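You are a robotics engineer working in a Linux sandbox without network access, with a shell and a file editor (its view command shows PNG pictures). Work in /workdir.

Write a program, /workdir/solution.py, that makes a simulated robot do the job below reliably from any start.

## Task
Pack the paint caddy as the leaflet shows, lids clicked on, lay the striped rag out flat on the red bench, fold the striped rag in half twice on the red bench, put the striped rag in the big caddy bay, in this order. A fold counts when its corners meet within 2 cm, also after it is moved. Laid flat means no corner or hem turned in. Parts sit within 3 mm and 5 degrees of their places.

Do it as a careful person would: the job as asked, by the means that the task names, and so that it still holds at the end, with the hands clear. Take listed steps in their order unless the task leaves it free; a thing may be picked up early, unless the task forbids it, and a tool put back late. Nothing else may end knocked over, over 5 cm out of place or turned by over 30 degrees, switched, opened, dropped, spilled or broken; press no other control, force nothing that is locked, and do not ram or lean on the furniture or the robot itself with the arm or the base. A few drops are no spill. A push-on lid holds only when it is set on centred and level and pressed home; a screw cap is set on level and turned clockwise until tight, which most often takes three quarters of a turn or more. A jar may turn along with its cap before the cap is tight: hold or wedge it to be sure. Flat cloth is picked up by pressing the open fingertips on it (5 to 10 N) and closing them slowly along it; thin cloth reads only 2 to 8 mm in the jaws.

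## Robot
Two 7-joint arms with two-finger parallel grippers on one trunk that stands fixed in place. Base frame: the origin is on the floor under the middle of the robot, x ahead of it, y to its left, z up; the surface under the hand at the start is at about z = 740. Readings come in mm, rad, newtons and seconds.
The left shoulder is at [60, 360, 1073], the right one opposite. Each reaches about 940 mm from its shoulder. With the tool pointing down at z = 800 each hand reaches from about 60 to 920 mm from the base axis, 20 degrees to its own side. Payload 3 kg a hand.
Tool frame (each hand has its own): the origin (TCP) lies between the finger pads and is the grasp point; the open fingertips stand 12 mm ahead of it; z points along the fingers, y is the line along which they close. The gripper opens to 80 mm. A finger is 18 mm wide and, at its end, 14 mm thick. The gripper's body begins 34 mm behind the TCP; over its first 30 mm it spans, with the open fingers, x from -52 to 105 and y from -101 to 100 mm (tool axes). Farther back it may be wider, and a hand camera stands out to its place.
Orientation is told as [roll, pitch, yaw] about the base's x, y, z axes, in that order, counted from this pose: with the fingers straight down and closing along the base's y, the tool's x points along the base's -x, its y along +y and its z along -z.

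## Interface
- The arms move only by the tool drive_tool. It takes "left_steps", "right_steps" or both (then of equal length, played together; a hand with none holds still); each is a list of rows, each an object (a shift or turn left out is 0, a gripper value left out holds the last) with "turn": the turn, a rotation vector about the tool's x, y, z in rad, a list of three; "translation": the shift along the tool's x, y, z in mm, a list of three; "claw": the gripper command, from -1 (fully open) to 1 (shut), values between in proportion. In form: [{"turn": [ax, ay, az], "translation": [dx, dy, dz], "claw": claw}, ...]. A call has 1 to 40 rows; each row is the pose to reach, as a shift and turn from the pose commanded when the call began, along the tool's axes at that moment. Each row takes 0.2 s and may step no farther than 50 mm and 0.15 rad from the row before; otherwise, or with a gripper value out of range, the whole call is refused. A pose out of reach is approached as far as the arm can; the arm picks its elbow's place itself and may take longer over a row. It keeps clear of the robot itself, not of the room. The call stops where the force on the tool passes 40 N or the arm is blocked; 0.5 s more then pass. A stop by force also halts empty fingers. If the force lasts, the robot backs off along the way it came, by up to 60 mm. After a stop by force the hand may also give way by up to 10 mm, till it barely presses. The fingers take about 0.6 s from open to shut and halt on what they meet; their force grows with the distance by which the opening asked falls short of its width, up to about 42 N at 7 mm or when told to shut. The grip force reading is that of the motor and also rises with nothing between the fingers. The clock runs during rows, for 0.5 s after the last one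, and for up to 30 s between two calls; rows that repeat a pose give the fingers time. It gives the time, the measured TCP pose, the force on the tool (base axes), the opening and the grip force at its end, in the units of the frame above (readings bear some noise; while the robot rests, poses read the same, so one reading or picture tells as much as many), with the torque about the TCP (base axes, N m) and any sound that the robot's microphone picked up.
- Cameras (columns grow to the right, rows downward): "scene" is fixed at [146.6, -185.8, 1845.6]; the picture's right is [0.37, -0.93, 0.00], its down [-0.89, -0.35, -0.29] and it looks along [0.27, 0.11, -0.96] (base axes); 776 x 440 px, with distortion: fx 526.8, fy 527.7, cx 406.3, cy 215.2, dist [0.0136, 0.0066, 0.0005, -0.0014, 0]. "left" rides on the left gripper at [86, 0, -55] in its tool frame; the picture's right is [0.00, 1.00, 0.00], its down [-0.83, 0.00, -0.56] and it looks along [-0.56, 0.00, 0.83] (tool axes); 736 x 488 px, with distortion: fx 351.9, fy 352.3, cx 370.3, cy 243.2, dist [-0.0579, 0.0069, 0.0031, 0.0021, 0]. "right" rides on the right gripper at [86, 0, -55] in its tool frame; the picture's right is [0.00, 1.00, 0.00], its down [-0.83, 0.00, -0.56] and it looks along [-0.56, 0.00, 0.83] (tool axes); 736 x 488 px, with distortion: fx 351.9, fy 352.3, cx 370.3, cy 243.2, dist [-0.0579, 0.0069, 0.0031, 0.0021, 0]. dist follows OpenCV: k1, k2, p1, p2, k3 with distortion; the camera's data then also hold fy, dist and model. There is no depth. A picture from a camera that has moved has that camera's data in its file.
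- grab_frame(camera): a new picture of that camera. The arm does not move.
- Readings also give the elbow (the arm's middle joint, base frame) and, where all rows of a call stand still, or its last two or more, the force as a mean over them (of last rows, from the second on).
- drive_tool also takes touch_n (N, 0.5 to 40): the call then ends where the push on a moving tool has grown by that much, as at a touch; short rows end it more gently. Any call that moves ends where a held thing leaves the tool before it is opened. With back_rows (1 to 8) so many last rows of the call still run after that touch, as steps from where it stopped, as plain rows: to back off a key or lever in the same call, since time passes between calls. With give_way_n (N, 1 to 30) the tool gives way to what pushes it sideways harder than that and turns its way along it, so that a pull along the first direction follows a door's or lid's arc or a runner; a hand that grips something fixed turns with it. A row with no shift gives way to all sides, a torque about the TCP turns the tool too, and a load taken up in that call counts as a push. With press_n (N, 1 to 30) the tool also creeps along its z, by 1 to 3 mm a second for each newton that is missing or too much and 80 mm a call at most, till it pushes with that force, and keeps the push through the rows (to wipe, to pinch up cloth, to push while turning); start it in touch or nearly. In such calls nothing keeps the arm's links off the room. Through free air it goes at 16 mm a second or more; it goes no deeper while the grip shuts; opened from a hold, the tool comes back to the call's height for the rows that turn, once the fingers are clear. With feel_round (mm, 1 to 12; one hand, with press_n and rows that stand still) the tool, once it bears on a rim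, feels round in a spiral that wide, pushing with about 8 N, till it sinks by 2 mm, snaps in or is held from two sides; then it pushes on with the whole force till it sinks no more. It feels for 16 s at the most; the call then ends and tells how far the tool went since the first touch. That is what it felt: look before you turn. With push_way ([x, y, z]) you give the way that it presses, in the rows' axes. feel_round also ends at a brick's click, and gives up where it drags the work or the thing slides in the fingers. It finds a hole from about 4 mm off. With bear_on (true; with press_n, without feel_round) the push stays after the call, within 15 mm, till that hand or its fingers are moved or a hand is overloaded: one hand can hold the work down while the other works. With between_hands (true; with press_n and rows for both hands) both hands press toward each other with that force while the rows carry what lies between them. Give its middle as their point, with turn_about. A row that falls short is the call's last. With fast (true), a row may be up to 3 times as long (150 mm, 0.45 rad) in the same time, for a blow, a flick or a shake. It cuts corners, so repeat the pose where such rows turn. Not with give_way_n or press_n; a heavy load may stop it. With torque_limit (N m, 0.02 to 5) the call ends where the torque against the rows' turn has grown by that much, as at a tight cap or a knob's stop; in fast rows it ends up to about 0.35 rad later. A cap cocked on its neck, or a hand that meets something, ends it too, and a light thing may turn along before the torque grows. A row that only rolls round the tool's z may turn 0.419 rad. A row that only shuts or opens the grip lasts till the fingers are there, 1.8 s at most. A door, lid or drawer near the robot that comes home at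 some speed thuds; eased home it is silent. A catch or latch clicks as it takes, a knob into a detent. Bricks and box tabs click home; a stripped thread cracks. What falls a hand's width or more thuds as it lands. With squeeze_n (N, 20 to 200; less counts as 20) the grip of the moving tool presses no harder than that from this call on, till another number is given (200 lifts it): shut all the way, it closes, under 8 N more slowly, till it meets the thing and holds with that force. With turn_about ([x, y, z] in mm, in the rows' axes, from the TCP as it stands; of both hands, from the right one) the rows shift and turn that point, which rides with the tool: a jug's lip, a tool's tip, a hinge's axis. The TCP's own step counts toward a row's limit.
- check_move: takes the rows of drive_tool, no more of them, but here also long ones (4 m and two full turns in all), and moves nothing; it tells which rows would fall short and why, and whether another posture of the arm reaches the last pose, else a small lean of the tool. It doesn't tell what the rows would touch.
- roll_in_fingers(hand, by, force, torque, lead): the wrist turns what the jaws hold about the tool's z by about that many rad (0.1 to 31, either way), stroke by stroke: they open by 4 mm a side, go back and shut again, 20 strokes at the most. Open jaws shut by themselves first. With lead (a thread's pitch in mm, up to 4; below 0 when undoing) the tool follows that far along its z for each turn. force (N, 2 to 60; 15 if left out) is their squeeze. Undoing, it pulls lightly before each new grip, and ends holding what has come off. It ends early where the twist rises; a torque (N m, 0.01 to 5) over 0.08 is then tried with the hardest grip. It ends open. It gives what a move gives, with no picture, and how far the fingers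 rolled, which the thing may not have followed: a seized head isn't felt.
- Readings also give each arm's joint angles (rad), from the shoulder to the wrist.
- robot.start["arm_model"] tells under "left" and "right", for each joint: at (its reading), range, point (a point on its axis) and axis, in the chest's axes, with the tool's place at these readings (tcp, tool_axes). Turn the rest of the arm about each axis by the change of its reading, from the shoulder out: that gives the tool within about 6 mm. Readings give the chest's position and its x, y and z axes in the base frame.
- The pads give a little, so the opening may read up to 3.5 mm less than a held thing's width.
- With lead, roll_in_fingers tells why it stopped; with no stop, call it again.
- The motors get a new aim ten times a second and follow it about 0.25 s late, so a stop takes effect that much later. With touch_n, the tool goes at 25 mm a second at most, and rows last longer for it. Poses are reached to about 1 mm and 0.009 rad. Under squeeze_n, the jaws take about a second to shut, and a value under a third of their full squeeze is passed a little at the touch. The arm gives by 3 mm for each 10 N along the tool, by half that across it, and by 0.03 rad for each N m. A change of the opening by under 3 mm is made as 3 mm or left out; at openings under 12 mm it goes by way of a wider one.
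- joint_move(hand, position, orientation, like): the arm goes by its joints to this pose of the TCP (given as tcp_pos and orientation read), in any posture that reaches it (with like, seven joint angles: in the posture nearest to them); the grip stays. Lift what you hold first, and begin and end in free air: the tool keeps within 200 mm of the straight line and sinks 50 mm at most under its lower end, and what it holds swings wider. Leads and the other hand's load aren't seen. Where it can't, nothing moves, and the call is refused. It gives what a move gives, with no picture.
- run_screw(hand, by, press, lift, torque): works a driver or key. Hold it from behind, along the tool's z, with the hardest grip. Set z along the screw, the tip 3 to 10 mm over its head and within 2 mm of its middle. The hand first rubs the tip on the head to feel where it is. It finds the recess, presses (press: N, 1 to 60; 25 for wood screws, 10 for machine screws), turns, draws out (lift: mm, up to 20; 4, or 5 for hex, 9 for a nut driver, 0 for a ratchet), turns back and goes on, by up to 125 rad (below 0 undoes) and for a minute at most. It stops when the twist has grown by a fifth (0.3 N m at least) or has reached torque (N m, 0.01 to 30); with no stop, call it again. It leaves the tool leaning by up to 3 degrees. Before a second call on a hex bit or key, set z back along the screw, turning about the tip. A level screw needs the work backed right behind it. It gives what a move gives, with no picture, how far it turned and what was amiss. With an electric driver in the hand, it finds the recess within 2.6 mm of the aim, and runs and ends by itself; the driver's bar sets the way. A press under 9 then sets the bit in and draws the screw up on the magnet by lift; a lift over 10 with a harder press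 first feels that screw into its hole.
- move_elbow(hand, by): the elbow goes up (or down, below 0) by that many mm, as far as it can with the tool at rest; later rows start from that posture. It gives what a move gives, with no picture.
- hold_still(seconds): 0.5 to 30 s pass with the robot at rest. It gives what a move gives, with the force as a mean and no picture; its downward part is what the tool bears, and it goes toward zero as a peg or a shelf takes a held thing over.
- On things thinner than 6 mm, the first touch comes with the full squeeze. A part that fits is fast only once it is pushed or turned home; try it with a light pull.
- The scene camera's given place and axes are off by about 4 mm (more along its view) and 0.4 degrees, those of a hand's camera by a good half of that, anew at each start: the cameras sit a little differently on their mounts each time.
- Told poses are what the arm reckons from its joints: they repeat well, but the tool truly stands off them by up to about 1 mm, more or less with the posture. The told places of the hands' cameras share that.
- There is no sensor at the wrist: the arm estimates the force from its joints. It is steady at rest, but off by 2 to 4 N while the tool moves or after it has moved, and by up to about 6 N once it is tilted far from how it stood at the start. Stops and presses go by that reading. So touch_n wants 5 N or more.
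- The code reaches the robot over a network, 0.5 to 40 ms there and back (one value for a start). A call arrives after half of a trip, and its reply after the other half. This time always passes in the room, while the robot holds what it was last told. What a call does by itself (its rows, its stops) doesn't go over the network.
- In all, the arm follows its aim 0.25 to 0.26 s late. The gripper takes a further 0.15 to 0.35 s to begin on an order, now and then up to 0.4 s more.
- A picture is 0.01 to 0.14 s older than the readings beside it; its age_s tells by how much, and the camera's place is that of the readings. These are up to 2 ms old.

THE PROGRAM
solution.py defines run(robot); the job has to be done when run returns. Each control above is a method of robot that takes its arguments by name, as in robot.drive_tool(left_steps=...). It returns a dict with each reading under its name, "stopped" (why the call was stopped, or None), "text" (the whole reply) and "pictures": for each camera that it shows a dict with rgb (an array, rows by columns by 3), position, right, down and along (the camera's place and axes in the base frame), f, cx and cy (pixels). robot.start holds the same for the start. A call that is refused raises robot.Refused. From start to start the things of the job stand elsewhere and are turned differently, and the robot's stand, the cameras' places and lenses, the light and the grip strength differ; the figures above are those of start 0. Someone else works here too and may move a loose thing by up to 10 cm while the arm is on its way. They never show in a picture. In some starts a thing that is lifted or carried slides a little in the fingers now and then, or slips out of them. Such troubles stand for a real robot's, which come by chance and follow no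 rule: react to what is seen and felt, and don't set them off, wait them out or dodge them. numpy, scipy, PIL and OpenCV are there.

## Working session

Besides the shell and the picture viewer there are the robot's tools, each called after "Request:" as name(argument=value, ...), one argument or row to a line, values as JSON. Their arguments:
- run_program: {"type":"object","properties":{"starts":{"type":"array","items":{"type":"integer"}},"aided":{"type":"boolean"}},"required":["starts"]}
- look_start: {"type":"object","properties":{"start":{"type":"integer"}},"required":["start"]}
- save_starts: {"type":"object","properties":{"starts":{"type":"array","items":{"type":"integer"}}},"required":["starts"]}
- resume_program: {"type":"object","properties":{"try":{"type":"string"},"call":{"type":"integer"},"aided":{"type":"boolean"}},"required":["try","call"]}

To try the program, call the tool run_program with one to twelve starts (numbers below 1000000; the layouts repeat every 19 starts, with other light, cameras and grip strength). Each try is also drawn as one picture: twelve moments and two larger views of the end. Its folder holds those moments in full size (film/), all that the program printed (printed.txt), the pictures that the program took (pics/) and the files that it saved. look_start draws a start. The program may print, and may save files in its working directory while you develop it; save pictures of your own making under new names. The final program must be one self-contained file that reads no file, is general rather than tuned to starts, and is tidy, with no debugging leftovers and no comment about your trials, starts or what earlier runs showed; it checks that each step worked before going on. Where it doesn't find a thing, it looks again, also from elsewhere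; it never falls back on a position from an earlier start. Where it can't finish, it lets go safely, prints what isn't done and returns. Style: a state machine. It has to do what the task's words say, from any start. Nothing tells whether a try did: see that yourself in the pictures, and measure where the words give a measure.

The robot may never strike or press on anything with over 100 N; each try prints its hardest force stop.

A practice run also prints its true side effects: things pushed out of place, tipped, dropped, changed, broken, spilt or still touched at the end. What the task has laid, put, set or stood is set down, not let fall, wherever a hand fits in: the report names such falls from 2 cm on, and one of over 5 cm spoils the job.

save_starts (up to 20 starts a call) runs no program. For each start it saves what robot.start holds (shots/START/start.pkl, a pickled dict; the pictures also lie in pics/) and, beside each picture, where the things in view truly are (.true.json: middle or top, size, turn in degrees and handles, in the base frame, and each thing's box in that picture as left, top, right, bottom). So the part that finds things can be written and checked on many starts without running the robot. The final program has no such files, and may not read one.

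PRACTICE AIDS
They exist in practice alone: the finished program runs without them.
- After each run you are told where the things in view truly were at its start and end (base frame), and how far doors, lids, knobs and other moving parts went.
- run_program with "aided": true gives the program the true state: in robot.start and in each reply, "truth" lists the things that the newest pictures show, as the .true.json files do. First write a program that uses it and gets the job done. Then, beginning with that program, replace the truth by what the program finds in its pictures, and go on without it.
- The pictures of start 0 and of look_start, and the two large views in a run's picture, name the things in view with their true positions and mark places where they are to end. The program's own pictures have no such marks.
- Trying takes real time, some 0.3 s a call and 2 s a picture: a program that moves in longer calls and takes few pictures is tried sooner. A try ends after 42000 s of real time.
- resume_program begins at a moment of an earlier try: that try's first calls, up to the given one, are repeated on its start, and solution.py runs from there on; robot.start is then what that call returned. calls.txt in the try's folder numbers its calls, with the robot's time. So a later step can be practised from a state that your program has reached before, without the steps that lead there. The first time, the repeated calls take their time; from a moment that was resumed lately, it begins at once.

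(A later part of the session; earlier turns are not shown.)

```bash
cd /workdir; sed -n 330,601p parts/40_pack.py
```

```text
        """Rise and look for a thing that is no longer where it was."""
        outward = bearing(thing.middle - SHOULDER[hand])
        view = self.site.look_at(hand, thing.middle + at(40 * heading(outward), 0), 370, attitude(outward, 0.2))
        seen = self.spot([self.hide_packed(view)], thing.name, thing.middle, 150)
        if seen is None:
            raise Setback(f"the {title(thing.name)} is no longer where it was")
        self.site.things[thing.name] = seen

    def holding(self):
        return self.load is not None and -5 < self.arms.width(self.hand) - GRIP_WIDTH[self.load.kind] < 5

    def check_grip(self):
        if not self.holding():
            raise Setback(f"the {title(self.name)} is not in the fingers")

    def see_load(self, view):
        """Note from a picture how a pot or lid sits in the fingers; it may have slid."""
        self.check_grip()
        place, axes = self.arms.pose(self.hand)
        thing = self.load.carried(place, axes)
        if thing.kind == "brush":
            return thing
        freedoms = shifts(1, *axes.T) + turns(0.02, axes[:, 1])
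        seen, agreement = thing.snapped(view, freedoms)
        if agreement < 0.7 or norm(seen.middle - thing.middle) > 6:
            steps = shifts(4, axes[:, 0], axes[:, 2], view.axes[2]) + turns(0.1, axes[:, 1])
            likeness = Likeness([view], thing, 72, 1.5)
            guesses = [likeness.fit(thing.moved(slide * axes[:, 2], np.zeros(3)), steps, 3)[0] for slide in (0, 10, 20)]
            guesses += [thing.moved(*np.split(sign * 1.5 * step, 2)) for step in steps for sign in (-1, 1)]
            seen, agreement = max([(seen, agreement)] + [guess.snapped(view, freedoms) for guess in guesses],
                                  key=lambda fit: fit[1] + likeness.quality(fit[0]))
        level, level_agreement = thing.snapped(view, shifts(1, *LEVEL))
        if level_agreement > agreement - 0.08:
            seen, agreement = level, level_agreement
        if agreement > 0.45:
            self.load = seen.held(place, axes)
        return self.load.carried(place, axes)

    def release(self, rise):
        place = self.arms.aim[self.hand][0]
        self.arms.jaws([self.hand], [min(self.arms.width(self.hand) + (8 if self.name[0] == "brush" else 20), JAW)])
        self.load = None
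        self.arms.move(self.hand, place + UP * rise)

    def resting_poses(self):
        """Free places on the bench, the best first, where the held thing can be put for its next grip."""
        site, hand, load = self.site, self.hand, self.load
        grid, kind = site.grid, load.kind
        free = site.bare.copy()
        if hand == "left":
            seen = site.look("right").classes_at(grid.level(BENCH_Z))
            in_sight = ndimage.distance_transform_edt(ndimage.binary_closing(np.isin(seen, BARE))) * grid.cell
        else:
            in_sight = np.zeros(free.shape)
        for thing in site.things.values():
            free[tuple(np.round((thing.outline()[:, :2] - grid.origin) / grid.cell).astype(int).T)] = False
        room = ndimage.distance_transform_edt(free & (site.beside_caddy(grid.xy) > 6)) * grid.cell
        spans = {h: stretch(h, grid.level(BENCH_Z + 20)) for h in HANDS}
        merit = np.minimum(room, 140 if kind == "brush" else 77) + 0.4 * np.minimum(in_sight, 40) - 0.05 * abs(spans["right"] - 450)
        for _, place, _ in self.tried:
            merit -= 30 * (np.linalg.norm(grid.xy - place[:2], axis=2) < 50)
        merit[(room < 42) | (spans[hand] > WRIST_FAR + 30) | (site.beside_leaflet(grid.xy) < 110)] = -np.inf
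        upright = load.axes[2, 2] < -0.7
        while merit.max() > -np.inf:
            xy = grid.xy[np.unravel_index(merit.argmax(), merit.shape)]
            merit[np.linalg.norm(grid.xy - xy, axis=2) < 25] = -np.inf
            for yaw in (0.0, -0.6, 0.6, -1.2, 1.2, -1.8, 1.8, -2.4, 2.4, 3.1):
                if upright:
                    height = BRUSH_THICK if kind == "brush" else SIZES[kind][1]
                    place, axes = tool_for(load, at(xy, BENCH_Z + height / 2), yaw)
                else:
                    axis = unit(at(attitude(yaw) @ load.axes[:, 2], 0))
                    place, axes = tool_for(load, at(xy, BENCH_Z + SIZES[kind][0]), yaw, axis)
                thing = load.carried(place, axes)
                if not (in_reach(hand, place, axes, 10) and in_reach(hand, place + 90 * UP, axes)
                        and grid.read(room, thing.outline()).min() > 10
                        and clearance(place, axes, OPEN_WIDTH[kind], site.obstacles()) > 6):
                    continue
                if upright:
                    if xy[1] < 250 and self.best_grip("right", thing, self.leans_at_goal(thing.name), 25):
                        yield place, axes
                    if kind != "brush":
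                        break
                elif any(stretch(h, thing.middle) < 520 and thing.axes[:2, 2] @ unit(xy - SHOULDER[h][:2]) > 0.85
                         and self.best_grip(h, thing, (-0.55,), 25) for h in HANDS):
                    yield place, axes

    def set_down(self):
        """Put the held thing on the bench, where it can be gripped as its place in the caddy needs."""
        site, arms, hand = self.site, self.arms, self.hand
        for place, axes in self.resting_poses():
            self.tried.append((hand, place, axes))
            aim = self.load.carried(place, axes)
            site.go(hand, place + 34 * UP, axes, self.load)
            self.see_load(site.look(hand))
            place, axes = tool_for(self.load, aim.middle, bearing(axes[:, 1]) - math.pi / 2, aim.axes[:, 2])
            above = arms.aim[hand][0]
            touched = arms.travel({hand: [(above, axes), (at(above, place[2] - 12), axes)]}, speed=15, touch_n=6)
            if touched and arms.place(hand)[2] < place[2] + 5 * len(self.tried) ** 2:
                self.tried.pop()
                site.things[self.name] = aim
                self.release(aim.outline()[:, 2].max() + 15 + TIP - arms.place(hand)[2])
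                return State.PICK
            raise Setback(f"the {title(self.name)} did not come to rest on the bench")
        raise Setback(f"there is no room to set the {title(self.name)} down")

    # -- putting things in their places

    def bring_over(self, rise, offset=(0, 0)):
        """Hold the thing this high over its place, as a close picture shows both; gives the pose that seats it."""
        site, arms = self.site, self.arms

        def seat():
            goal = site.goal(self.name)
            skew = bearing(FINGERS_DOWN @ self.load.axes[:, 0]) if self.name[0] == "brush" else 0.0
            return tool_for(self.load, goal.middle + goal.axes @ at(offset, 0), site.caddy[2] - skew)

        unmoved = False
        for _ in range(4):
            place, axes = seat()
            if norm((place - arms.aim["right"][0])[:2]) > 8:
                site.go("right", place + UP * rise, axes, self.load)
            else:
                arms.travel({"right": [(at(arms.aim["right"][0], place[2] + rise), axes), (place + UP * rise, axes)]})
            view = site.look("right")
            if site.confirm_caddy(view, self.see_load(view)) or unmoved:
                return seat()
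            unmoved = self.find_caddy_again() < 2.5
        raise Setback("the caddy is not where it had been seen")

    def find_caddy_again(self):
        """Rise over the big bay to see the whole caddy; tells how far it has moved."""
        site, before = self.site, self.site.caddy
        place = at(placed(before, (-20, 70)), BENCH_Z + 330)
        place[0] = np.clip(place[0] + 40, 450, 640)
        self.arms.travel({"right": self.arms.route("right", place, self.arms.aim["right"][1], BENCH_Z + 170)})
        view = site.look("right")
        if self.load:
            view.hide(self.load.carried(*self.arms.pose("right")).outline())
        for name in site.packed:
            view.hide(site.goal(name).outline())
        pose, score = find_pattern([view], CADDY_PATTERN, CADDY_TOP, before, 160)
        if score < 0.3:
            raise Setback("the caddy is not to be seen")
        pose = fit_edges(view, pose, CADDY_EDGES)[0]
        moved = norm((pose - before) * (1, 1, 150))
        if moved > 2.5:
            site.caddy = pose
        return moved

    def lower(self, place, axes, start, touch):
        """Line up over a pose and go down till something is felt; tells how far above the pose that was."""
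        arms = self.arms
        for height in (start + 2, start):
            here, aim = arms.place("right"), arms.aim["right"][0]
            if height > start or norm((place - here)[:2]) > 0.7:
                arms.move("right", at(aim + place - here, place[2] + height), axes)
        arms.move("right", at(arms.aim["right"][0], place[2] - 8), touch_n=touch)
        self.check_grip()
        return arms.place("right")[2] - place[2]

    def seat_pot(self):
        for attempt, offset in enumerate(SPIRAL):
            if attempt == 2:
                self.find_caddy_again()
            place, axes = self.bring_over(44, offset)
            if self.lower(place, axes, 35, 8) < 6:
                self.release(60)
                if not self.is_in_place(self.site.look("right"), self.name):
                    self.doubtful.add(self.name)
                    raise Setback(f"the {title(self.name)} does not show in its hole")
                return self.packed()
        raise Setback(f"the {title(self.name)} does not go into its hole")

    def fit_lid(self):
        arms = self.arms
        arms.heard = ""
        for attempt, offset in enumerate(SPIRAL):
            if attempt == 2:
                self.find_caddy_again()
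            place, axes = self.bring_over(24, offset)
            above = self.lower(place, axes, 16, 6)
            if above < -6:
                raise Setback(f"there is no pot under the {title(self.name)}")
            for force in (16, 30) if above < 6.5 else ():
                if not self.clicked():
                    arms.jaws(["right"], [None] * 3, press_n=force)
            if self.clicked():
                state = self.packed()
                self.release(40)
                return state
        raise Setback(f"the {title(self.name)} does not click on")

    def clicked(self):
        return "snap" in self.arms.heard or "click" in self.arms.heard

    def lay_brush(self):
        """The fingers are wider than the slot, so they let go with their tips at its rim."""
        place, axes = self.bring_over(38)
        rim = CADDY_TOP + 0.5 - lowest_of_hand(place, axes, GRIP_WIDTH["brush"])
        self.lower(place + UP * (rim + 8), axes, 2, 6)
        self.release(50)
        return State.TRIM_BRUSH

    def trim_brush(self):
        """Measure how the brush lies in its slot, and slide it to its place under a fingertip."""
        site, arms = self.site, self.arms
        site.things.pop(self.name, None)
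        self.doubtful.add(self.name)
        for _ in range(6):
            goal = site.goal(self.name)
            view = site.look_at("right", goal.middle + goal.axes @ (25, 15, 0), 270, attitude(site.caddy[2], 0.5))
            if not site.confirm_caddy(view):
                self.find_caddy_again()
                continue
            pose, score = match_pattern([view], BRUSH_PATTERN, goal.middle[2] + 6, goal.middle, 36,
                                        site.caddy[2] + np.radians(np.arange(-8, 8.1, 0.5)), 1.0)
            pose, _, agreement = fit_edges(view, pose, BRUSH_EDGES + [0, 0, goal.middle[2], 0, 0])
            off, skew = within(site.caddy, pose[:2]) - SLOT_MIDDLE, wrap(pose[2] - site.caddy[2])
            if score < 0.6 or agreement < 0.4 or abs(off[1]) > 9:
                raise Setback("the brush does not lie in its slot")
            if norm(off) < 1.9 and abs(skew) < math.radians(2.5):
                return self.packed()
            lengthwise = abs(off[0]) > max(abs(off[1]), 40 * abs(skew))
            spot = 42.0 if lengthwise or abs(off[1] + 42 * skew) > 0.6 * abs(off[1] - 68 * skew) else -68.0
            shift = goal.axes @ ((-off[0], 0, 0) if lengthwise else (0, -off[1] - spot * skew, 0))
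            axes = attitude(site.caddy[2], self.leans_at_goal(("lid", "green" if spot < 0 else "yellow"))[0])
            place = at(placed(pose, (spot, 0)), CADDY_TOP) - TIP * axes[:, 2]
            site.go("right", place + 14 * UP, axes, opening=0)
            arms.move("right", place - 8 * UP, touch_n=5)
            arms.move("right", arms.aim["right"][0] + shift + 0.4 * unit(shift), speed=10, press_n=5)
            arms.move("right", arms.aim["right"][0] + 50 * UP)
        raise Setback("the brush does not come to its place")

    def is_in_place(self, view, name):
        goal = self.site.goal(name)
        seen, agreement = goal.snapped(view, shifts(1, *LEVEL), CADDY_TOP + 2)
        return agreement > 0.35 and norm(seen.middle - goal.middle) < 3.5

    def packed(self):
        self.site.packed.add(self.name)
        self.site.things.pop(self.name, None)
        self.doubtful.discard(self.name)
        self.tried.clear()
        return State.CHOOSE

    def check_caddy(self):
        site = self.site
        view = site.look_at("right", at(placed(site.caddy, (30, -60)), CADDY_TOP), 340, attitude(site.caddy[2], 0.45))
        if not site.confirm_caddy(view):
            raise Setback("the caddy has moved")
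        amiss = {("lid", paint) for paint in PAINTS if not self.is_in_place(view, ("lid", paint))}
        if amiss:
            raise Setback("not seen in place: " + ", ".join(map(title, amiss)))
        return State.READ_RAG

    def recover(self):
        """After a setback: put down what is still held, else rise clear and look at everything anew."""
        if self.holding():
            self.arms.move(self.hand, self.arms.aim[self.hand][0] + 25 * UP)
            return State.SET_DOWN
        if self.load is not None:
            self.doubtful.add(self.name)
            self.load = None
        self.site.retreat()
        return State.SURVEY

    def let_go(self):
        """Lower what is still held till it rests on something, and open the fingers."""
        if self.holding():
            self.arms.move(self.hand, at(self.arms.aim[self.hand][0], BENCH_Z), touch_n=6)
            self.release(70)
```

```bash
cd /workdir; sed -n 251,292p runs/042_start163/printed.txt | cut -c1-230; echo; sed -n 1697,1703p runs/042_start157/printed.txt | cut -c1-200
```

```text
== FIT_LID ('lid', 'yellow') 369
  #210 t=273.8 r=3.9 R11 [497.4, -425.8, 836.9] o[-0.004, -0.003, 0.009] F[-1.0, -0.3, 0.7] w57.4  
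  #211 pic right
  #212 t=274.8 r=1.2 R1 [497.3, -424.9, 831.2] o[-0.004, -0.003, 0.009] F[-1.6, 0.0, -0.9] w57.4  
  #213 t=276.4 r=3.0 R2 [497.4, -424.6, 813.4] o[-0.004, -0.005, 0.011] F[-1.5, 0.5, -0.8] w57.4 {'touch_n': 6} ["stopped in row 2 (right hand): the force on the tool changed by as much as was asked; the commanded pose now lies on
  #214 t=277.6 r=2.4 R3 [498.3, -424.7, 811.9] o[-0.003, -0.009, 0.01] F[-5.1, -0.5, 15.0] w57.4 {'press_n': 16} 
  #215 t=278.5 r=2.1 R3 [498.4, -424.7, 808.0] o[-0.002, -0.007, 0.008] F[-2.5, 1.2, -0.5] w57.4 {'press_n': 30} ['heard: snap', 'stops so far: 1, the hardest at 57 N', 'stopped in row 3 (right hand): the force on the tool passed 
Setback in FIT_LID: the move was stopped (stopped in row 3 (right hand): the force on the tool passed its limit at 57 N (the readings are from after the stop); the commanded pose is now the measured one)
== RECOVER ('lid', 'yellow') 383
  #216 t=279.4 r=1.6 R2 [498.2, -424.8, 833.4] o[-0.002, -0.009, 0.008] F[0.0, -0.3, -3.0] w57.4  ['stops so far: 1, the hardest at 57 N']
== SET_DOWN ('lid', 'yellow') 384
  #217 t=282.3 r=4.5 R11 [510.1, -89.2, 802.1] o[0.002, -0.002, 0.005] F[-0.3, 0.2, -0.1] w57.7  ['stops so far: 2, the hardest at 80 N', 'stopped in row 11 (right hand): the force on the tool passed its limit at 80 N (the reading
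Setback in SET_DOWN: the move was stopped (stopped in row 11 (right hand): the force on the tool passed its limit at 80 N (the readings are from after the stop); the commanded pose is now the measured one)
== RECOVER ('lid', 'yellow') 389
  #218 t=283.3 r=1.7 R2 [509.3, -90.3, 827.3] o[0.0, 0.0, 0.003] F[-1.2, -1.2, -2.3] w57.7  ['stops so far: 2, the hardest at 80 N']
== SET_DOWN ('lid', 'yellow') 391
  #219 t=287.0 r=6.4 R15 [488.5, -605.6, 801.8] o[-0.003, 0.0, 0.0] F[0.0, 0.2, -1.5] w57.7  ['stops so far: 3, the hardest at 80 N', 'stopped in row 15 (right hand): the force on the tool passed its limit at 40 N (the readings ar
Setback in SET_DOWN: the move was stopped (stopped in row 15 (right hand): the force on the tool passed its limit at 40 N (the readings are from after the stop); the commanded pose is now the measured one)
== RECOVER ('lid', 'yellow') 397
  #220 t=287.9 r=1.6 R2 [489.0, -605.3, 826.4] o[-0.005, 0.0, 0.0] F[1.1, -0.4, -2.2] w57.7  ['stops so far: 3, the hardest at 80 N']
== SET_DOWN ('lid', 'yellow') 399
  #221 t=291.9 r=6.0 R15 [475.2, -48.3, 797.2] o[0.0, -0.01, 0.602] F[-2.3, 2.2, 2.3] w57.7  ['stops so far: 4, the hardest at 80 N', 'stopped in row 15 (right hand): the force on the tool passed its limit at 40 N (the readings ar
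Setback in SET_DOWN: the move was stopped (stopped in row 15 (right hand): the force on the tool passed its limit at 40 N (the readings are from after the stop); the commanded pose is now the measured one)
== RECOVER ('lid', 'yellow') 405
  #222 t=292.9 r=2.3 R2 [475.7, -49.3, 821.9] o[0.0, -0.01, 0.601] F[-0.8, -1.9, -3.3] w57.7  ['stops so far: 4, the hardest at 80 N']
== SET_DOWN ('lid', 'yellow') 407
  #223 t=294.9 r=3.4 R7 [560.3, -95.4, 797.3] o[0.002, -0.007, 0.0] F[-5.8, -1.2, 18.5] w57.7  ['stops so far: 4, the hardest at 80 N']
  #224 pic right
  #225 t=296.3 r=2.3 R24 [560.5, -96.4, 797.2] o[0.002, 0.0, -0.003] F[-0.4, -0.5, 1.0] w57.7 {'touch_n': 6} ['stops so far: 4, the hardest at 80 N', "stopped in row 3 (right hand): the force on the tool changed by as much as was 
  #226 t=300.2 r=6.4 R1 [558.3, -96.6, 797.0] o[0.0, 0.009, -0.003] F[-1.0, -0.8, -0.5] w77.7  ['stops so far: 4, the hardest at 80 N']
  #227 t=300.9 r=0.6 R1 [558.4, -96.1, 781.4] o[0.0, 0.011, -0.003] F[1.2, 0.6, -0.2] w77.7  ['stops so far: 4, the hardest at 80 N']
== PICK ('lid', 'yellow') 421
  #228 t=302.3 r=1.0 R4 [557.3, -96.3, 782.2] o[-0.004, 0.007, -0.196] F[0.0, -0.1, 1.3] w77.7  ['stops so far: 4, the hardest at 80 N']
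  #229 pic right
  #230 t=304.5 r=1.7 R8 [533.5, -109.4, 1016.7] o[-0.002, 0.211, 0.489] F[-0.8, -0.1, -0.2] w77.7  ['stops so far: 4, the hardest at 80 N']
  #231 pic right
  #232 t=306.5 r=1.5 R7 [563.5, -104.8, 782.5] o[-0.003, 0.009, 0.002] F[-1.2, -0.1, 0.7] w77.7  ['stops so far: 4, the hardest at 80 N']
  #233 pic right
  #234 t=307.3 r=0.7 R1 [566.2, -105.5, 773.4] o[-0.002, 0.003, 0.004] F[-1.7, -1.1, 5.9] w77.7  ['stops so far: 4, the hardest at 80 N']
  #235 t=308.3 r=1.0 R1 [565.9, -106.5, 773.4] o[0.0, 0.0, 0.002] F[-1.9, -0.7, 0.6] w77.7 {'touch_n': 9} ['stops so far: 4, the hardest at 80 N', "stopped in row 1 (right hand): the force on the tool changed by as much as was ask
Setback in PICK: the fingers met something on their way to the yellow lid
== RECOVER ('lid', 'yellow') 430

== TURN_RAG  4757
  #1293 t=2087.1 r=1.8 L13 [591.2, 80.3, 802.6] o[0.007, 0.0, -1.456] F[-0.7, -0.6, 3.7] w79.6  
  #1294 t=2089.2 r=1.8 L3 [591.5, 80.7, 762.9] o[0.005, 0.002, -1.454] F[-0.3, -2.1, 2.8] w79.6 {'touch_n': 10} 
  #1295 t=2090.3 r=2.3 L3 [591.4, 81.0, 760.8] o[0.007, 0.0, -1.454] F[-0.8, -0.4, 3.2] w79.6 {'press_n': 6} 
  #1296 t=2091.7 r=3.8 L4 [590.6, 70.7, 756.6] o[-0.002, -0.002, -1.627] F[-1.2, -1.3, 3.0] w79.6 {'press_n': 6} 
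  #1297 t=2093.4 r=2.5 L6 [590.7, 71.2, 827.0] o[0.0, -0.002, -1.627] F[-0.4, -1.2, 2.8] w79.6  
== READ_RAG  4769
```

```bash
cd /workdir; cat parts/10_motion.py
```

```text
import contextlib
import enum
import itertools
import math

import cv2
import numpy as np
from scipy import ndimage
from scipy.optimize import least_squares
from scipy.spatial.transform import Rotation

HANDS = ("left", "right")
OTHER = {"left": "right", "right": "left"}
SIDE = {"left": 1.0, "right": -1.0}
UP = np.array([0.0, 0.0, 1.0])
FINGERS_DOWN = np.diag([-1.0, 1.0, -1.0])
TIP = 12.0
JAW = 80.0
SHOULDER = {hand: np.array([60.0, 360.0 * SIDE[hand], 1073.0]) for hand in HANDS}
WRIST_NEAR, WRIST_FAR, LEAST_BEND = 235.0, 700.0, -0.5
HAND_HULL = np.array([(x, side * y, z) for x, y, z in (
    (0, 36, TIP), (0, 56, -15), (-52, 101, -34), (0, 101, -34), (40, 101, -34), (108, 30, -34), (-85, 30, -100),
    (85, 30, -100), (-85, 85, -100), (0, 85, -100), (85, 85, -100), (-85, 85, -150), (85, 85, -150), (-85, 85, -200),
    (85, 85, -200), (-85, 85, -250), (85, 85, -250)) for side in (-1, 1)])


class Setback(Exception):
    """A step did not work as it should."""


def attitude(yaw=0.0, pitch=0.0, roll=0.0):
    """Tool axes (as columns) for an orientation in the robot's convention."""
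    return Rotation.from_euler("xyz", [roll, pitch, yaw]).as_matrix() @ FINGERS_DOWN


def turned(vector):
    return Rotation.from_rotvec(vector).as_matrix()


def turn_between(a, b):
    """Rotation vector, in the axes of a, that takes the axes a to the axes b."""
    return Rotation.from_matrix(a.T @ b).as_rotvec()


def wrap(angle, period=2 * math.pi):
    return (angle + period / 2) % period - period / 2


def heading(angle):
    return np.array([math.cos(angle), math.sin(angle)])


def bearing(vector):
    return math.atan2(vector[1], vector[0])


def norm(vector):
    return float(np.linalg.norm(vector))


def unit(vector):
    return np.asarray(vector, float) / max(norm(vector), 1e-9)


def at(xy, z):
    return np.array([xy[0], xy[1], z], float)


def wrist_from_shoulder(hand, place, axes):
    """How far the wrist lies from the shoulder along the tool and across it, with the tool at this pose."""
    arm = np.asarray(place, float) - 207 * axes[:, 2] - SHOULDER[hand]
    along = arm @ axes[:, 2]
    return along, np.sqrt(np.maximum((arm * arm).sum(axis=-1) - along ** 2, 0)) - 88


def stretch(hand, place, axes=FINGERS_DOWN):
    return np.hypot(*wrist_from_shoulder(hand, place, axes))


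def wrist_bend(hand, place, axes):
    """About what the arm's sixth joint reads with the tool at this pose."""
    along, across = wrist_from_shoulder(hand, place, axes)
    span = np.maximum(np.hypot(along, across), 1)
    return np.arctan2(across, along) - np.arccos(np.minimum((47620 + span ** 2) / (785.6 * span), 1)) - 0.212


def angles(hand, place, axes):
    """Yaw, pitch and roll of a pose, the yaw wound as the wrist can take it, and the wrist's twist."""
    roll, pitch, yaw = Rotation.from_matrix(axes @ FINGERS_DOWN).as_euler("xyz")
    outward = bearing(place - 207 * axes[:, 2] - SHOULDER[hand])
    twist = wrap(SIDE[hand] * (yaw - outward) + 0.785)
    return np.array([outward + SIDE[hand] * (twist - 0.785), pitch, roll]), twist


def in_reach(hand, place, axes, spare=0.0):
    return (WRIST_NEAR <= stretch(hand, place, axes) <= WRIST_FAR - spare
            and abs(angles(hand, place, axes)[1]) < 2.7)


def clearance(place, axes, opening, points):
    """How far the hand at this pose stays from points that stand on the bench."""
    x, y, z = ((points - place) @ axes).T
    y, half = abs(y), opening / 2
    parts = [(-10, 10, half, half + 16, TIP), (-11, 11, half, half + 28, -15),
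             (-52, 40, -1e3, 101, -34), (40, 108, -1e3, 30, -34), (-85, 85, -1e3, 85, -100)]
    return min(np.max([x0 - x, x - x1, y0 - y, y - y1, 2 * (z - front)], axis=0).min()
               for x0, x1, y0, y1, front in parts)


def lowest_of_hand(place, axes, opening):
    corners = [(x, y * side, z) for side in (-1, 1) for x, y, z in (
        (-9, opening / 2 + 14, TIP), (9, opening / 2 + 14, TIP), (-52, 101, -34), (40, 101, -34), (105, 30, -34))]
    return float((place + np.array(corners) @ axes.T)[:, 2].min())


class Arms:
    """Moves the hands through poses given in the base frame."""

    def __init__(self, robot):
        self.robot = robot
        self.reading = robot.start
        self.aim = {hand: self.pose(hand) for hand in HANDS}
        self.heard = ""
        self.stuck = set()
        self.tolerance = 6.0

    def pose(self, hand):
        roll, pitch, yaw = self.reading[hand + "_orientation"]
        return np.array(self.reading[hand + "_tcp_pos"], float), attitude(yaw, pitch, roll)

    def place(self, hand):
        return self.pose(hand)[0]

    def width(self, hand):
        return float(self.reading[hand + "_gripper_width"])

    def force(self, hand):
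        return np.array(self.reading[hand + "_contact_force"], float)

    def is_cramped(self, hand):
        joints = self.reading[hand + "_joint angles"]
        return hand in self.stuck or abs(joints[2]) > 1.0 or abs(joints[4]) > 1.4 or joints[5] < 0.1

    def _steps(self, hand, poses):
        origin, axes = self.aim[hand]
        steps = []
        for place, facing, opening in poses:
            step = {"translation": (axes.T @ (place - origin)).tolist(), "turn": turn_between(axes, facing).tolist()}
            if opening is not None:
                step["claw"] = float(np.clip(1 - 2 * opening / JAW, -1, 1))
            steps.append(step)
        return steps

    def allows(self, hand, route):
        steps = self._steps(hand, [(place, axes, None) for place, axes in route])
        return "short" not in self.robot.check_move(**{hand + "_steps": steps})["text"]

    def play(self, rows, **options):
        """Play rows of (place, axes, opening or None) for each hand; true if a wanted touch ended them."""
        for first in range(0, len(next(iter(rows.values()))), 40):
            part = {hand: poses[first:first + 40] for hand, poses in rows.items()}
            steps = {hand + "_steps": self._steps(hand, poses) for hand, poses in part.items()}
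            self.reading = self.robot.drive_tool(**steps, **options)
            stopped, text = self.reading["stopped"], self.reading["text"]
            self.heard += "".join(line for line in text.splitlines() if line.startswith("heard"))
            missed = 0.0
            for hand, poses in part.items():
                (place, facing, _), (here, axes) = poses[-1], self.pose(hand)
                off = max(norm(here - place), 125 * norm(turn_between(axes, facing)))
                self.aim[hand] = (here, axes) if stopped or off > 5 or "press_n" in options else (place, facing)
                missed = max(missed, off)
            if stopped and "touch_n" in options and "the force on the tool" in stopped:
                return True
            if stopped:
                raise Setback(f"the move was stopped ({stopped})")
            if "out of reach" in text and missed > self.tolerance:
                self.stuck |= {hand for hand in part if f"{hand} hand out of reach" in text}
                raise Setback("a hand fell short of its aim")
        return False

    def unwind(self, hand, place, axes):
        """Go to a pose in free air by the joints, ending with the elbow up."""
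        (yaw, pitch, roll), twist = angles(hand, place, axes)
        like = [-SIDE[hand] * bearing(place - SHOULDER[hand]), -0.1, 0.0, 2.2, 0.0, 1.0 + pitch, twist - 0.785]
        self.reading = self.robot.joint_move(hand=hand, position=place.tolist(), like=[float(q) for q in like],
                                             orientation=[float(roll), float(pitch), float(wrap(yaw))])
        self.aim[hand] = self.pose(hand)
        self.stuck.discard(hand)

    def route(self, hand, place, axes, height):
        """Poses that lead up to a height, across, round the shoulder if need be, and down to a pose."""
        start, facing = self.aim[hand]
        first, last = at(start, max(start[2], height)), at(place, max(place[2], height))
        before, after = angles(hand, first, facing)[0], angles(hand, last, axes)[0]
        route = [(first, facing)]
        for share in np.arange(1, 6) / 6:
            via, turn = first + share * (last - first), attitude(*(before + share * (after - before)))
            while stretch(hand, via, turn) < WRIST_NEAR + 10:
                via = via + 5 * unit(at(via - SHOULDER[hand], 0))
            route.append((via, turn))
        return route + [(last, axes), (np.asarray(place, float), axes)]

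    def travel(self, routes, speed=240.0, spin=0.7, opening=None, **options):
        """Take hands along routes of (place, axes) together, easing in and out."""
        legs = {}
        for hand, route in routes.items():
            poses = [self.aim[hand]] + [(np.asarray(p, float), a) for p, a in route]
            times = [max(norm(b[0] - a[0]) / speed, norm(turn_between(a[1], b[1])) / spin, 1e-6)
                     for a, b in zip(poses, poses[1:])]
            legs[hand] = poses, np.concatenate([[0.0], np.cumsum(times)])
        needed = max(times[-1] for _, times in legs.values()) / 0.2
        count = 1
        while True:
            index = np.arange(count)
            pace = np.minimum(1.0, (np.minimum(index, index[::-1]) + 1) * 0.4)
            if pace.sum() >= needed:
                break
            count += 1
        rows = {}
        for hand, (poses, times) in legs.items():
            rows[hand] = []
            gap = opening.get(hand) if isinstance(opening, dict) else opening
            for t in np.cumsum(pace) / pace.sum() * times[-1]:
                k = int(np.clip(np.searchsorted(times, t) - 1, 0, len(poses) - 2))
                share = (t - times[k]) / (times[k + 1] - times[k])
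                (p, a), (q, b) = poses[k], poses[k + 1]
                rows[hand].append((p + share * (q - p), a @ turned(share * turn_between(a, b)), gap))
        return self.play(rows, **options)

    def move(self, hand, place, axes=None, **options):
        return self.travel({hand: [(place, self.aim[hand][1] if axes is None else axes)]}, **options)

    def jaws(self, hands, openings, **options):
        """Step the fingers through these openings with the hands at rest."""
        return self.play({hand: [(*self.aim[hand], gap) for gap in openings] for hand in hands}, **options)
```

```bash
cd /workdir; cat parts/30_cell.py; sed -n 280,293p parts/50_rag.py
```

```text
# ---------------------------------------------------------------- the workplace

class State(enum.Enum):
    SURVEY = enum.auto()
    CHOOSE = enum.auto()
    SEARCH = enum.auto()
    NUDGE = enum.auto()
    PICK = enum.auto()
    SET_DOWN = enum.auto()
    SEAT_POT = enum.auto()
    FIT_LID = enum.auto()
    LAY_BRUSH = enum.auto()
    TRIM_BRUSH = enum.auto()
    CHECK_CADDY = enum.auto()
    READ_RAG = enum.auto()
    HANG_RAG = enum.auto()
    SPAN_RAG = enum.auto()
    SPREAD_RAG = enum.auto()
    SMOOTH_RAG = enum.auto()
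    FOLD_ONCE = enum.auto()
    FOLD_TWICE = enum.auto()
    UNCURL_RAG = enum.auto()
    TURN_RAG = enum.auto()
    STOW_RAG = enum.auto()
    CENTRE_RAG = enum.auto()
    CHECK_BAY = enum.auto()
    RECOVER = enum.auto()
    GIVE_UP = enum.auto()
    DONE = enum.auto()


BENCH_HALF = np.array([350.0, 625.0])
BARE = (BENCH, RED)
NOT_BARE = votes(set(range(HIDDEN)) - set(BARE))
BENCH_PATTERN = [(border(*(BENCH_HALF + gap), 30), votes(BARE) if gap < 0 else NOT_BARE, 1.0) for gap in (-14, -4, 4, 14)]
# The leaflet's frame: the origin is the middle of its lower edge, and it leans back along x.
PAPER = votes((WHITE, WOOD))
LEAFLET_PATTERN = [(patch(4, 16, -204, 204, 2, 24), PAPER, 3.0), (patch(60, 180, -200, 200, 3, 10), PAPER, 2.0),
                   (patch(-14, -5, -204, 204, 2, 24), votes(BARE), 3.0),
                   (patch(4, 60, -218, 218, 5, 2), votes(BARE), 1.5)]
LEAFLET_SLOPE, LEAFLET_TOP = 1.9, BENCH_Z + 265
LEAFLET_POINTS = np.array([(x, y, min(BENCH_Z + 10 + LEAFLET_SLOPE * x, LEAFLET_TOP))
                           for x, y in patch(0, 195, -210, 210, 14, 22)])
CADDY_POINTS = np.array([at(xy, CADDY_TOP) for xy in np.vstack(
    [border(139, 164, 36), patch(-139, 139, -112, -26, 28, 7)])])
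OVERVIEWS = [{"left": ((572, 150, 1180), (0, 0.75, 0)), "right": ((586, -380, 1184), (0, 0.8, 0))},
             {"left": ((570, 360, 1180), (0, 0.4, 0)), "right": ((510, -220, 1180), (0, 0.4, 0))},
             {"left": ((668, 450, 1126), (-0.3, 0.55, 0)), "right": ((460, -80, 1150), (0.3, 0.6, 0))}]
PARKING = {"left": (np.array([400.0, 680.0, 1000.0]), attitude(0.5)),
           "right": (np.array([560.0, -400.0, 1070.0]), attitude(0.0, 0.35, 0.45))}


class Workplace:
    """The robot, and what it has found out about the bench and the things on it."""

    def __init__(self, robot):
        self.robot = robot
        self.arms = Arms(robot)
        self.mounts, self.gains, self.doubts = {}, {}, 0
        self.bench = self.caddy = self.leaflet = None
        self.things = {}
        self.packed = set()
        self.busy = []
        self.grid = Grid((620, 0), 760, 4.0)
        self.bare = np.zeros(self.grid.xy.shape[:2], bool)
        self.clutter = np.zeros((0, 3))

    def look(self, hand):
        picture = self.robot.grab_frame(camera=hand)["pictures"][hand]
        if hand not in self.gains:
            self.gains[hand] = white_balance(picture["rgb"])
        return View(picture, self.arms.width(hand), self.mounts.get(hand, np.zeros(6)), self.gains[hand])

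    def look_at(self, hand, target, distance, axes):
        """Point the hand's camera at a place from this distance and take a picture."""
        place = target - axes @ (CAMERA_PLACE + distance * CAMERA_AXES[2])
        outward = unit(at(place - SHOULDER[hand], 0))
        for _ in range(60):
            span = stretch(hand, place, axes)
            if WRIST_NEAR + 15 < span < WRIST_FAR - 10 and clearance(place, axes, JAW, self.obstacles()) > 25:
                break
            place = place + (8 * outward if span <= WRIST_NEAR + 15 else 3 * UP - 8 * outward)
        self.go(hand, place, axes, opening=JAW)
        return self.look(hand)

    def overview(self, number):
        """A picture from each hand, high above the bench; each number gives other points of view."""
        rounds, index = divmod(number, len(OVERVIEWS))
        aside = 25.0 * min(rounds, 1) * heading(math.pi + 1.2 * math.sin(2.4 * rounds))
        self.arms.travel({hand: self.way(hand, place + at(aside, 0), attitude(*turn))
                          for hand, (place, turn) in OVERVIEWS[index].items()}, opening=JAW)
        return [self.look(hand) for hand in HANDS]

    def goal(self, name):
        """A pot, a lid or the brush where the leaflet shows it."""
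        kind, paint = name
        spot, z = {"pot": (HOLES.get(paint), CADDY_FLOOR + 31), "lid": (HOLES.get(paint), CADDY_FLOOR + 60),
                   "brush": (SLOT_MIDDLE, SLOT_FLOOR + BRUSH_THICK / 2)}[kind]
        return Thing(kind, paint, at(placed(self.caddy, spot), z), turned(UP * self.caddy[2]))

    def ground(self, xy):
        """Height of what a thing at this place stands on."""
        local = within(self.caddy, xy[:2])
        if (abs(local) > CADDY_HALF).any():
            return BENCH_Z
        return CADDY_FLOOR if (abs(local - BAY_MIDDLE) < BAY_HALF).all() else CADDY_TOP

    def on_bench(self, points, margin):
        return (abs(within(self.bench, points)[..., :2]) < BENCH_HALF - margin).all(axis=-1)

    def beside_caddy(self, points):
        """Distance of points from the caddy's sides."""
        return np.linalg.norm(np.maximum(abs(within(self.caddy, points)[..., :2]) - CADDY_HALF, 0), axis=-1)

    def beside_leaflet(self, points):
        local = within(self.leaflet, points)[..., :2] - (100, 0)
        return np.linalg.norm(np.maximum(abs(local) - (100, 210), 0), axis=-1)

    def room(self, points):
        """Distance of points from the bench's edges, the caddy and the leaflet."""
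        inside = (BENCH_HALF - abs(within(self.bench, points)[..., :2])).min(axis=-1)
        return np.min([inside, self.beside_caddy(points), self.beside_leaflet(points)], axis=0)

    def above_furniture(self, points):
        """How well points in space keep clear of the caddy and the leaflet."""
        height = points[..., 2]
        before = (height - BENCH_Z - 10) / LEAFLET_SLOPE - within(self.leaflet, points)[..., 0]
        leaflet = np.max([self.beside_leaflet(points), before, height - LEAFLET_TOP], axis=0) - 11
        return np.minimum(leaflet, np.maximum(self.beside_caddy(points), 2 * (height - CADDY_TOP)))

    def obstacles(self, without=None):
        parts = [self.clutter, np.array([[0.0, 0.0, 0.0]])]
        parts += [thing.outline() for name, thing in self.things.items() if name != without]
        parts += [self.goal(name).outline() for name in self.packed if name != without]
        parts += [placed(pose, points) for pose, points in ((self.caddy, CADDY_POINTS), (self.leaflet, LEAFLET_POINTS))
                  if pose is not None]
        return np.vstack(parts)

    def lifted(self, place, axes, opening):
        """The lowest place above this one at which the hand is clear of everything."""
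        points = self.obstacles()
        while clearance(place, axes, opening, points) < 6:
            place = place + 2 * UP
        return place

    def way(self, hand, place, axes, load=None):
        """The lowest route on which the hand and its load pass over everything."""
        points = self.obstacles(load.name if load else None)
        start = self.arms.aim[hand][0]
        floor = BENCH_Z + 60 if norm((place - start)[:2]) > 15 else BENCH_Z
        for height in np.arange(max(min(start[2], place[2]), floor), BENCH_Z + 330, 10).tolist() + [BENCH_Z + 330]:
            route = self.arms.route(hand, place, axes, height)
            poses = [(p + share * (q - p), a @ turned(share * turn_between(a, b)))
                     for (p, a), (q, b) in zip(route, route[1:-1]) for share in (0.0, 0.25, 0.5, 0.75, 1.0)]
            if all(self._passes(*pose, points, load) for pose in poses):
                break
        return route

    @staticmethod
    def _passes(place, axes, points, load):
        points = points[(abs(points - place)[:, :2] < 230).all(axis=1) & (points[:, 2] > place[2] - 130)]
        if load is not None:
            shape = load.carried(place, axes).outline()
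            low, high = shape.min(axis=0) - (20, 20, 16), shape.max(axis=0) + (20, 20, 1e3)
            if low[2] < BENCH_Z + 10 or ((points > low) & (points < high)).all(axis=1).any():
                return False
        return not len(points) or min(clearance(place, axes, gap, points) for gap in (0, JAW)) > 24

    def go(self, hand, place, axes, load=None, opening=None):
        """Take a hand to a pose while the other one, unless it holds the rag, gets out of its way."""
        routes = {hand: self.way(hand, place, axes, load)}
        other = OTHER[hand]
        aside, facing = PARKING[other]
        aside = aside + (0, SIDE[other] * max(420 - SIDE[other] * (aside - place)[1], 0), 0)
        if other not in self.busy and norm(self.arms.aim[other][0] - aside) > 20:
            routes[other] = self.way(other, aside, facing)
        self.arms.travel(routes, opening={hand: opening})

    def find_furniture(self, views):
        """Find the bench, the caddy and the leaflet, and blank out the last two; true if all are known."""
        if self.bench is None:
            bench, score = match_pattern(views, BENCH_PATTERN, BENCH_Z, (650, 0), 300,
                                         np.radians(np.arange(-16, 16.1, 1)), 4.0)
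            if score < 0.2:
                return False
            self.bench = bench
        caddy, score = max((find_pattern([view], CADDY_PATTERN, CADDY_TOP, self.bench, 520) for view in views[1::2]),
                           key=lambda found: found[1])
        if score < 0.45:
            return False
        self.caddy = caddy
        for view in views:
            self.hide_caddy(view)
        if self.leaflet is None:
            leaflet, score = match_pattern(views, LEAFLET_PATTERN, BENCH_Z, self.bench, 520,
                                           self.bench[2] + np.radians(np.arange(-40, 40.1, 2)), 4.0)
            if score < 0.3 or not self.on_bench(placed(leaflet, (100, 0)), 60):
                return False
            self.leaflet = leaflet
        for view in views:
            self.hide_leaflet(view)
        return True

    def hide_caddy(self, view):
        view.hide(placed(self.caddy, [at(xy, z) for xy in border(*CADDY_HALF, 6) for z in (BENCH_Z, CADDY_TOP)]))

    def hide_leaflet(self, view):
        view.hide(placed(self.leaflet, np.vstack([LEAFLET_POINTS, np.minimum(LEAFLET_POINTS, BENCH_Z)])))

    def find_caddy_from_above(self):
        """Look down into the big bay and note where the caddy is; gives the picture."""
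        for distance in (330, 430):
            view = self.look_at("right", at(placed(self.caddy, BAY_MIDDLE + (50, 0)), CADDY_FLOOR), distance,
                                attitude(self.caddy[2], 0.5))
            pose, score = find_pattern([view], CADDY_PATTERN, CADDY_TOP, self.caddy, 130)
            if score > 0.3:
                self.caddy = fit_edges(view, pose, CADDY_EDGES)[0]
                return view
        raise Setback("the caddy is not to be seen")

    def calibrate_camera(self, hand):
        """Find how the hand's camera sits on its mount by looking at the caddy from several sides."""
        target = at(placed(self.caddy, (-20, -50 if hand == "right" else 20)), CADDY_TOP)
        outward = bearing(target - SHOULDER[hand])
        stands = {"right": ((0.8, 0.35, 330), (0.0, 0.0, 240), (-0.8, 0.35, 300)),
                  "left": ((0.6, 0.0, 400), (0.0, -0.2, 330), (-0.6, 0.0, 400))}[hand]
        views = [self.look_at(hand, target, distance + 25 * self.doubts, attitude(outward + yaw, pitch))
                 for yaw, pitch, distance in stands]
        mount, caddy, agreement = max((calibrate(views, self.caddy, depth) for depth in range(-12, 13, 6)),
                                      key=lambda fit: fit[2])
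        if agreement < (0.76 if hand == "right" else 0.58) - 0.08 * self.doubts or norm(mount[:3]) > 22:
            self.doubts += 1
            raise Setback(f"the {hand} camera's pictures of the caddy disagree")
        self.mounts[hand] = mount
        if hand == "right":
            self.caddy = caddy

    def confirm_caddy(self, view, load=None):
        """Refine the caddy's pose in a close picture; false if it is not where it was."""
        blockers = [self.goal(name) for name in self.packed] + ([load] if load else [])
        pose, support, agreement = fit_edges(view, self.caddy, CADDY_EDGES, [b for b in blockers if b.kind in SIZES])
        needed = (0, 21) if load and load.kind == "brush" else (8, 30)
        if (support < needed).any() or agreement < 0.55 or norm((pose - self.caddy)[:2]) > 6:
            return False
        if support[0] > 15:
            self.caddy = pose
        return True

    def map_bench(self, views):
        """Note where the bench is bare, and take whatever else lies on it for a heap of cloth."""
        cells = self.grid.level(BENCH_Z)
        seen = np.array([view.classes_at(cells) for view in views])
        usable = self.on_bench(cells, 8) & (self.beside_caddy(cells) > 6) & (self.beside_leaflet(cells) > 6)
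        self.bare = np.isin(seen, BARE).any(axis=0)
        for thing in self.things.values():
            index = np.round((thing.outline()[:, 1::-1] - self.grid.origin[::-1]) / self.grid.cell).astype(np.int32)
            under = cv2.fillConvexPoly(np.zeros(self.bare.shape, np.uint8), cv2.convexHull(index), 1)
            self.bare |= ndimage.binary_dilation(under, iterations=2)
        heap = ndimage.binary_opening(usable & ~self.bare & (seen != HIDDEN).any(axis=0), iterations=4)
        blobs, count = ndimage.label(heap)
        pale = ndimage.sum_labels((seen == WHITE).any(axis=0), blobs, np.arange(count + 1)) * self.grid.cell ** 2
        heap &= pale[blobs] > 4000
        depth = ndimage.distance_transform_edt(heap) * self.grid.cell
        self.clutter = np.dstack([self.grid.xy, BENCH_Z + np.minimum(8 + 1.6 * depth, 65)])[::2, ::2][heap[::2, ::2]]
        self.bare = usable & ~heap & (seen != HIDDEN).any(axis=0)

    def retreat(self):
        """Lift the free hands clear, and bring an arm that is stuck or cramped back to an easy posture."""
        arms = self.arms
        for hand in sorted(set(HANDS) - set(self.busy), key=lambda h: -arms.place(h)[2]):
            for outward in (0, 40):
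                place = arms.aim[hand][0]
                apart = at(place - arms.aim[OTHER[hand]][0], 0)
                clear = at(place + unit(apart) * np.clip(290 - norm(apart), 0, 50), max(place[2], BENCH_Z + 170))
                with contextlib.suppress(Setback):
                    if norm(clear - place) > 1:
                        arms.move(hand, clear + outward * unit(at(place - SHOULDER[hand], 0)))
                    break
        for hand in HANDS:
            if hand not in self.busy and arms.is_cramped(hand) and arms.place(hand)[2] > BENCH_Z + 75:
                arms.unwind(hand, *PARKING[hand])
        place = self.arms.aim[self.site.busy[0]][0]
        height = max(place[2], BENCH_Z + 240)
        path = [(60, height, 0), (0, BENCH_Z + 45, 0)]
        self.drape(at(place, 0), [-1], path, (260, 400), (0.0, -0.5, 0.5), height)
        self.let_go(JAW)

    # -- seeing how far the work has come

    def read_rag(self):
        """See how the rag lies, and go on from there."""
        site = self.site
        site.clutter, self.arms.tolerance = np.zeros((0, 3)), 15.0
        if self.spot is None:
            if self.hangs and self.part_in_bay() is not None:
```

```bash
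cd /workdir; grep -h "^Setback" runs/041_start*/printed.txt runs/042_start*/printed.txt | sed -E 's/[0-9]+/N/g' | cut -c1-150 | sort | uniq -c | sort -rn | head -30
```

```text
     17 Setback in SPREAD_RAG: a hand fell short of its aim
     16 Setback in PICK: the fingers met something on their way to the yellow lid
     11 Setback in SET_DOWN: the move was stopped (stopped in row N (left hand): the held thing left the tool; the commanded pose is now the measured one)
     11 Setback in READ_RAG: the move was stopped (stopped in row N (left hand): the force on the tool passed its limit at N N (the readings are from after th
     11 Setback in HANG_RAG: the rag is not in the left hand
     10 Setback in SPREAD_RAG: the rag's edge does not come taut
     10 Setback in PICK: the move was stopped (stopped in row N (right hand): the force on the tool passed its limit at N N (the readings are from after the s
      9 Setback in PICK: the yellow lid was not where it had been seen
      8 Setback in SEAT_POT: the move was stopped (stopped in row N (right hand): the held thing left the tool; the commanded pose is now the measured one)
      8 Setback in HANG_RAG: the move was stopped (stopped in row N (left hand): the held thing left the tool; the commanded pose is now the measured one)
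      8 Setback in HANG_RAG: the move was stopped (stopped in row N (left hand): the force on the tool passed its limit at N N (the readings are from after th
      4 Setback in READ_RAG: the rag is not in the left hand
      3 Setback in SPREAD_RAG: the move was stopped (stopped in row N (left hand): the held thing left the tool; the commanded pose is now the measured one)
      3 Setback in SPAN_RAG: the rag is not in the right hand
      3 Setback in SET_DOWN: the move was stopped (stopped in row N (right hand): the force on the tool passed its limit at N N (the readings are from after t
      2 Setback in STOW_RAG: the move was stopped (stopped in row N (right hand): the held thing left the tool; the commanded pose is now the measured one)
      2 Setback in FIT_LID: the move was stopped (stopped in row N (right hand): the held thing left the tool; the commanded pose is now the measured one)
      1 Setback in SPREAD_RAG: the rag is not in the left hand
      1 Setback in SPAN_RAG: the move was stopped (stopped in row N (right hand): the held thing left the tool; the commanded pose is now the measured one)
      1 Setback in SPAN_RAG: a hand fell short of its aim
      1 Setback in READ_RAG: the move was stopped (stopped in row N (right hand): the force on the tool passed its limit at N N (the readings are from after t
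      1 Setback in PICK: the orange pot is no longer where it was
      1 Setback in LAY_BRUSH: the move was stopped (stopped in row N (right hand): the held thing left the tool; the commanded pose is now the measured one)
      1 Setback in FOLD_ONCE: it found no way there; nothing moved
      1 Setback in FOLD_ONCE: a hand fell short of its aim
      1 Setback in FIT_LID: the move was stopped (stopped in row N (right hand): the force on the tool passed its limit at N N (the readings are from after th
```

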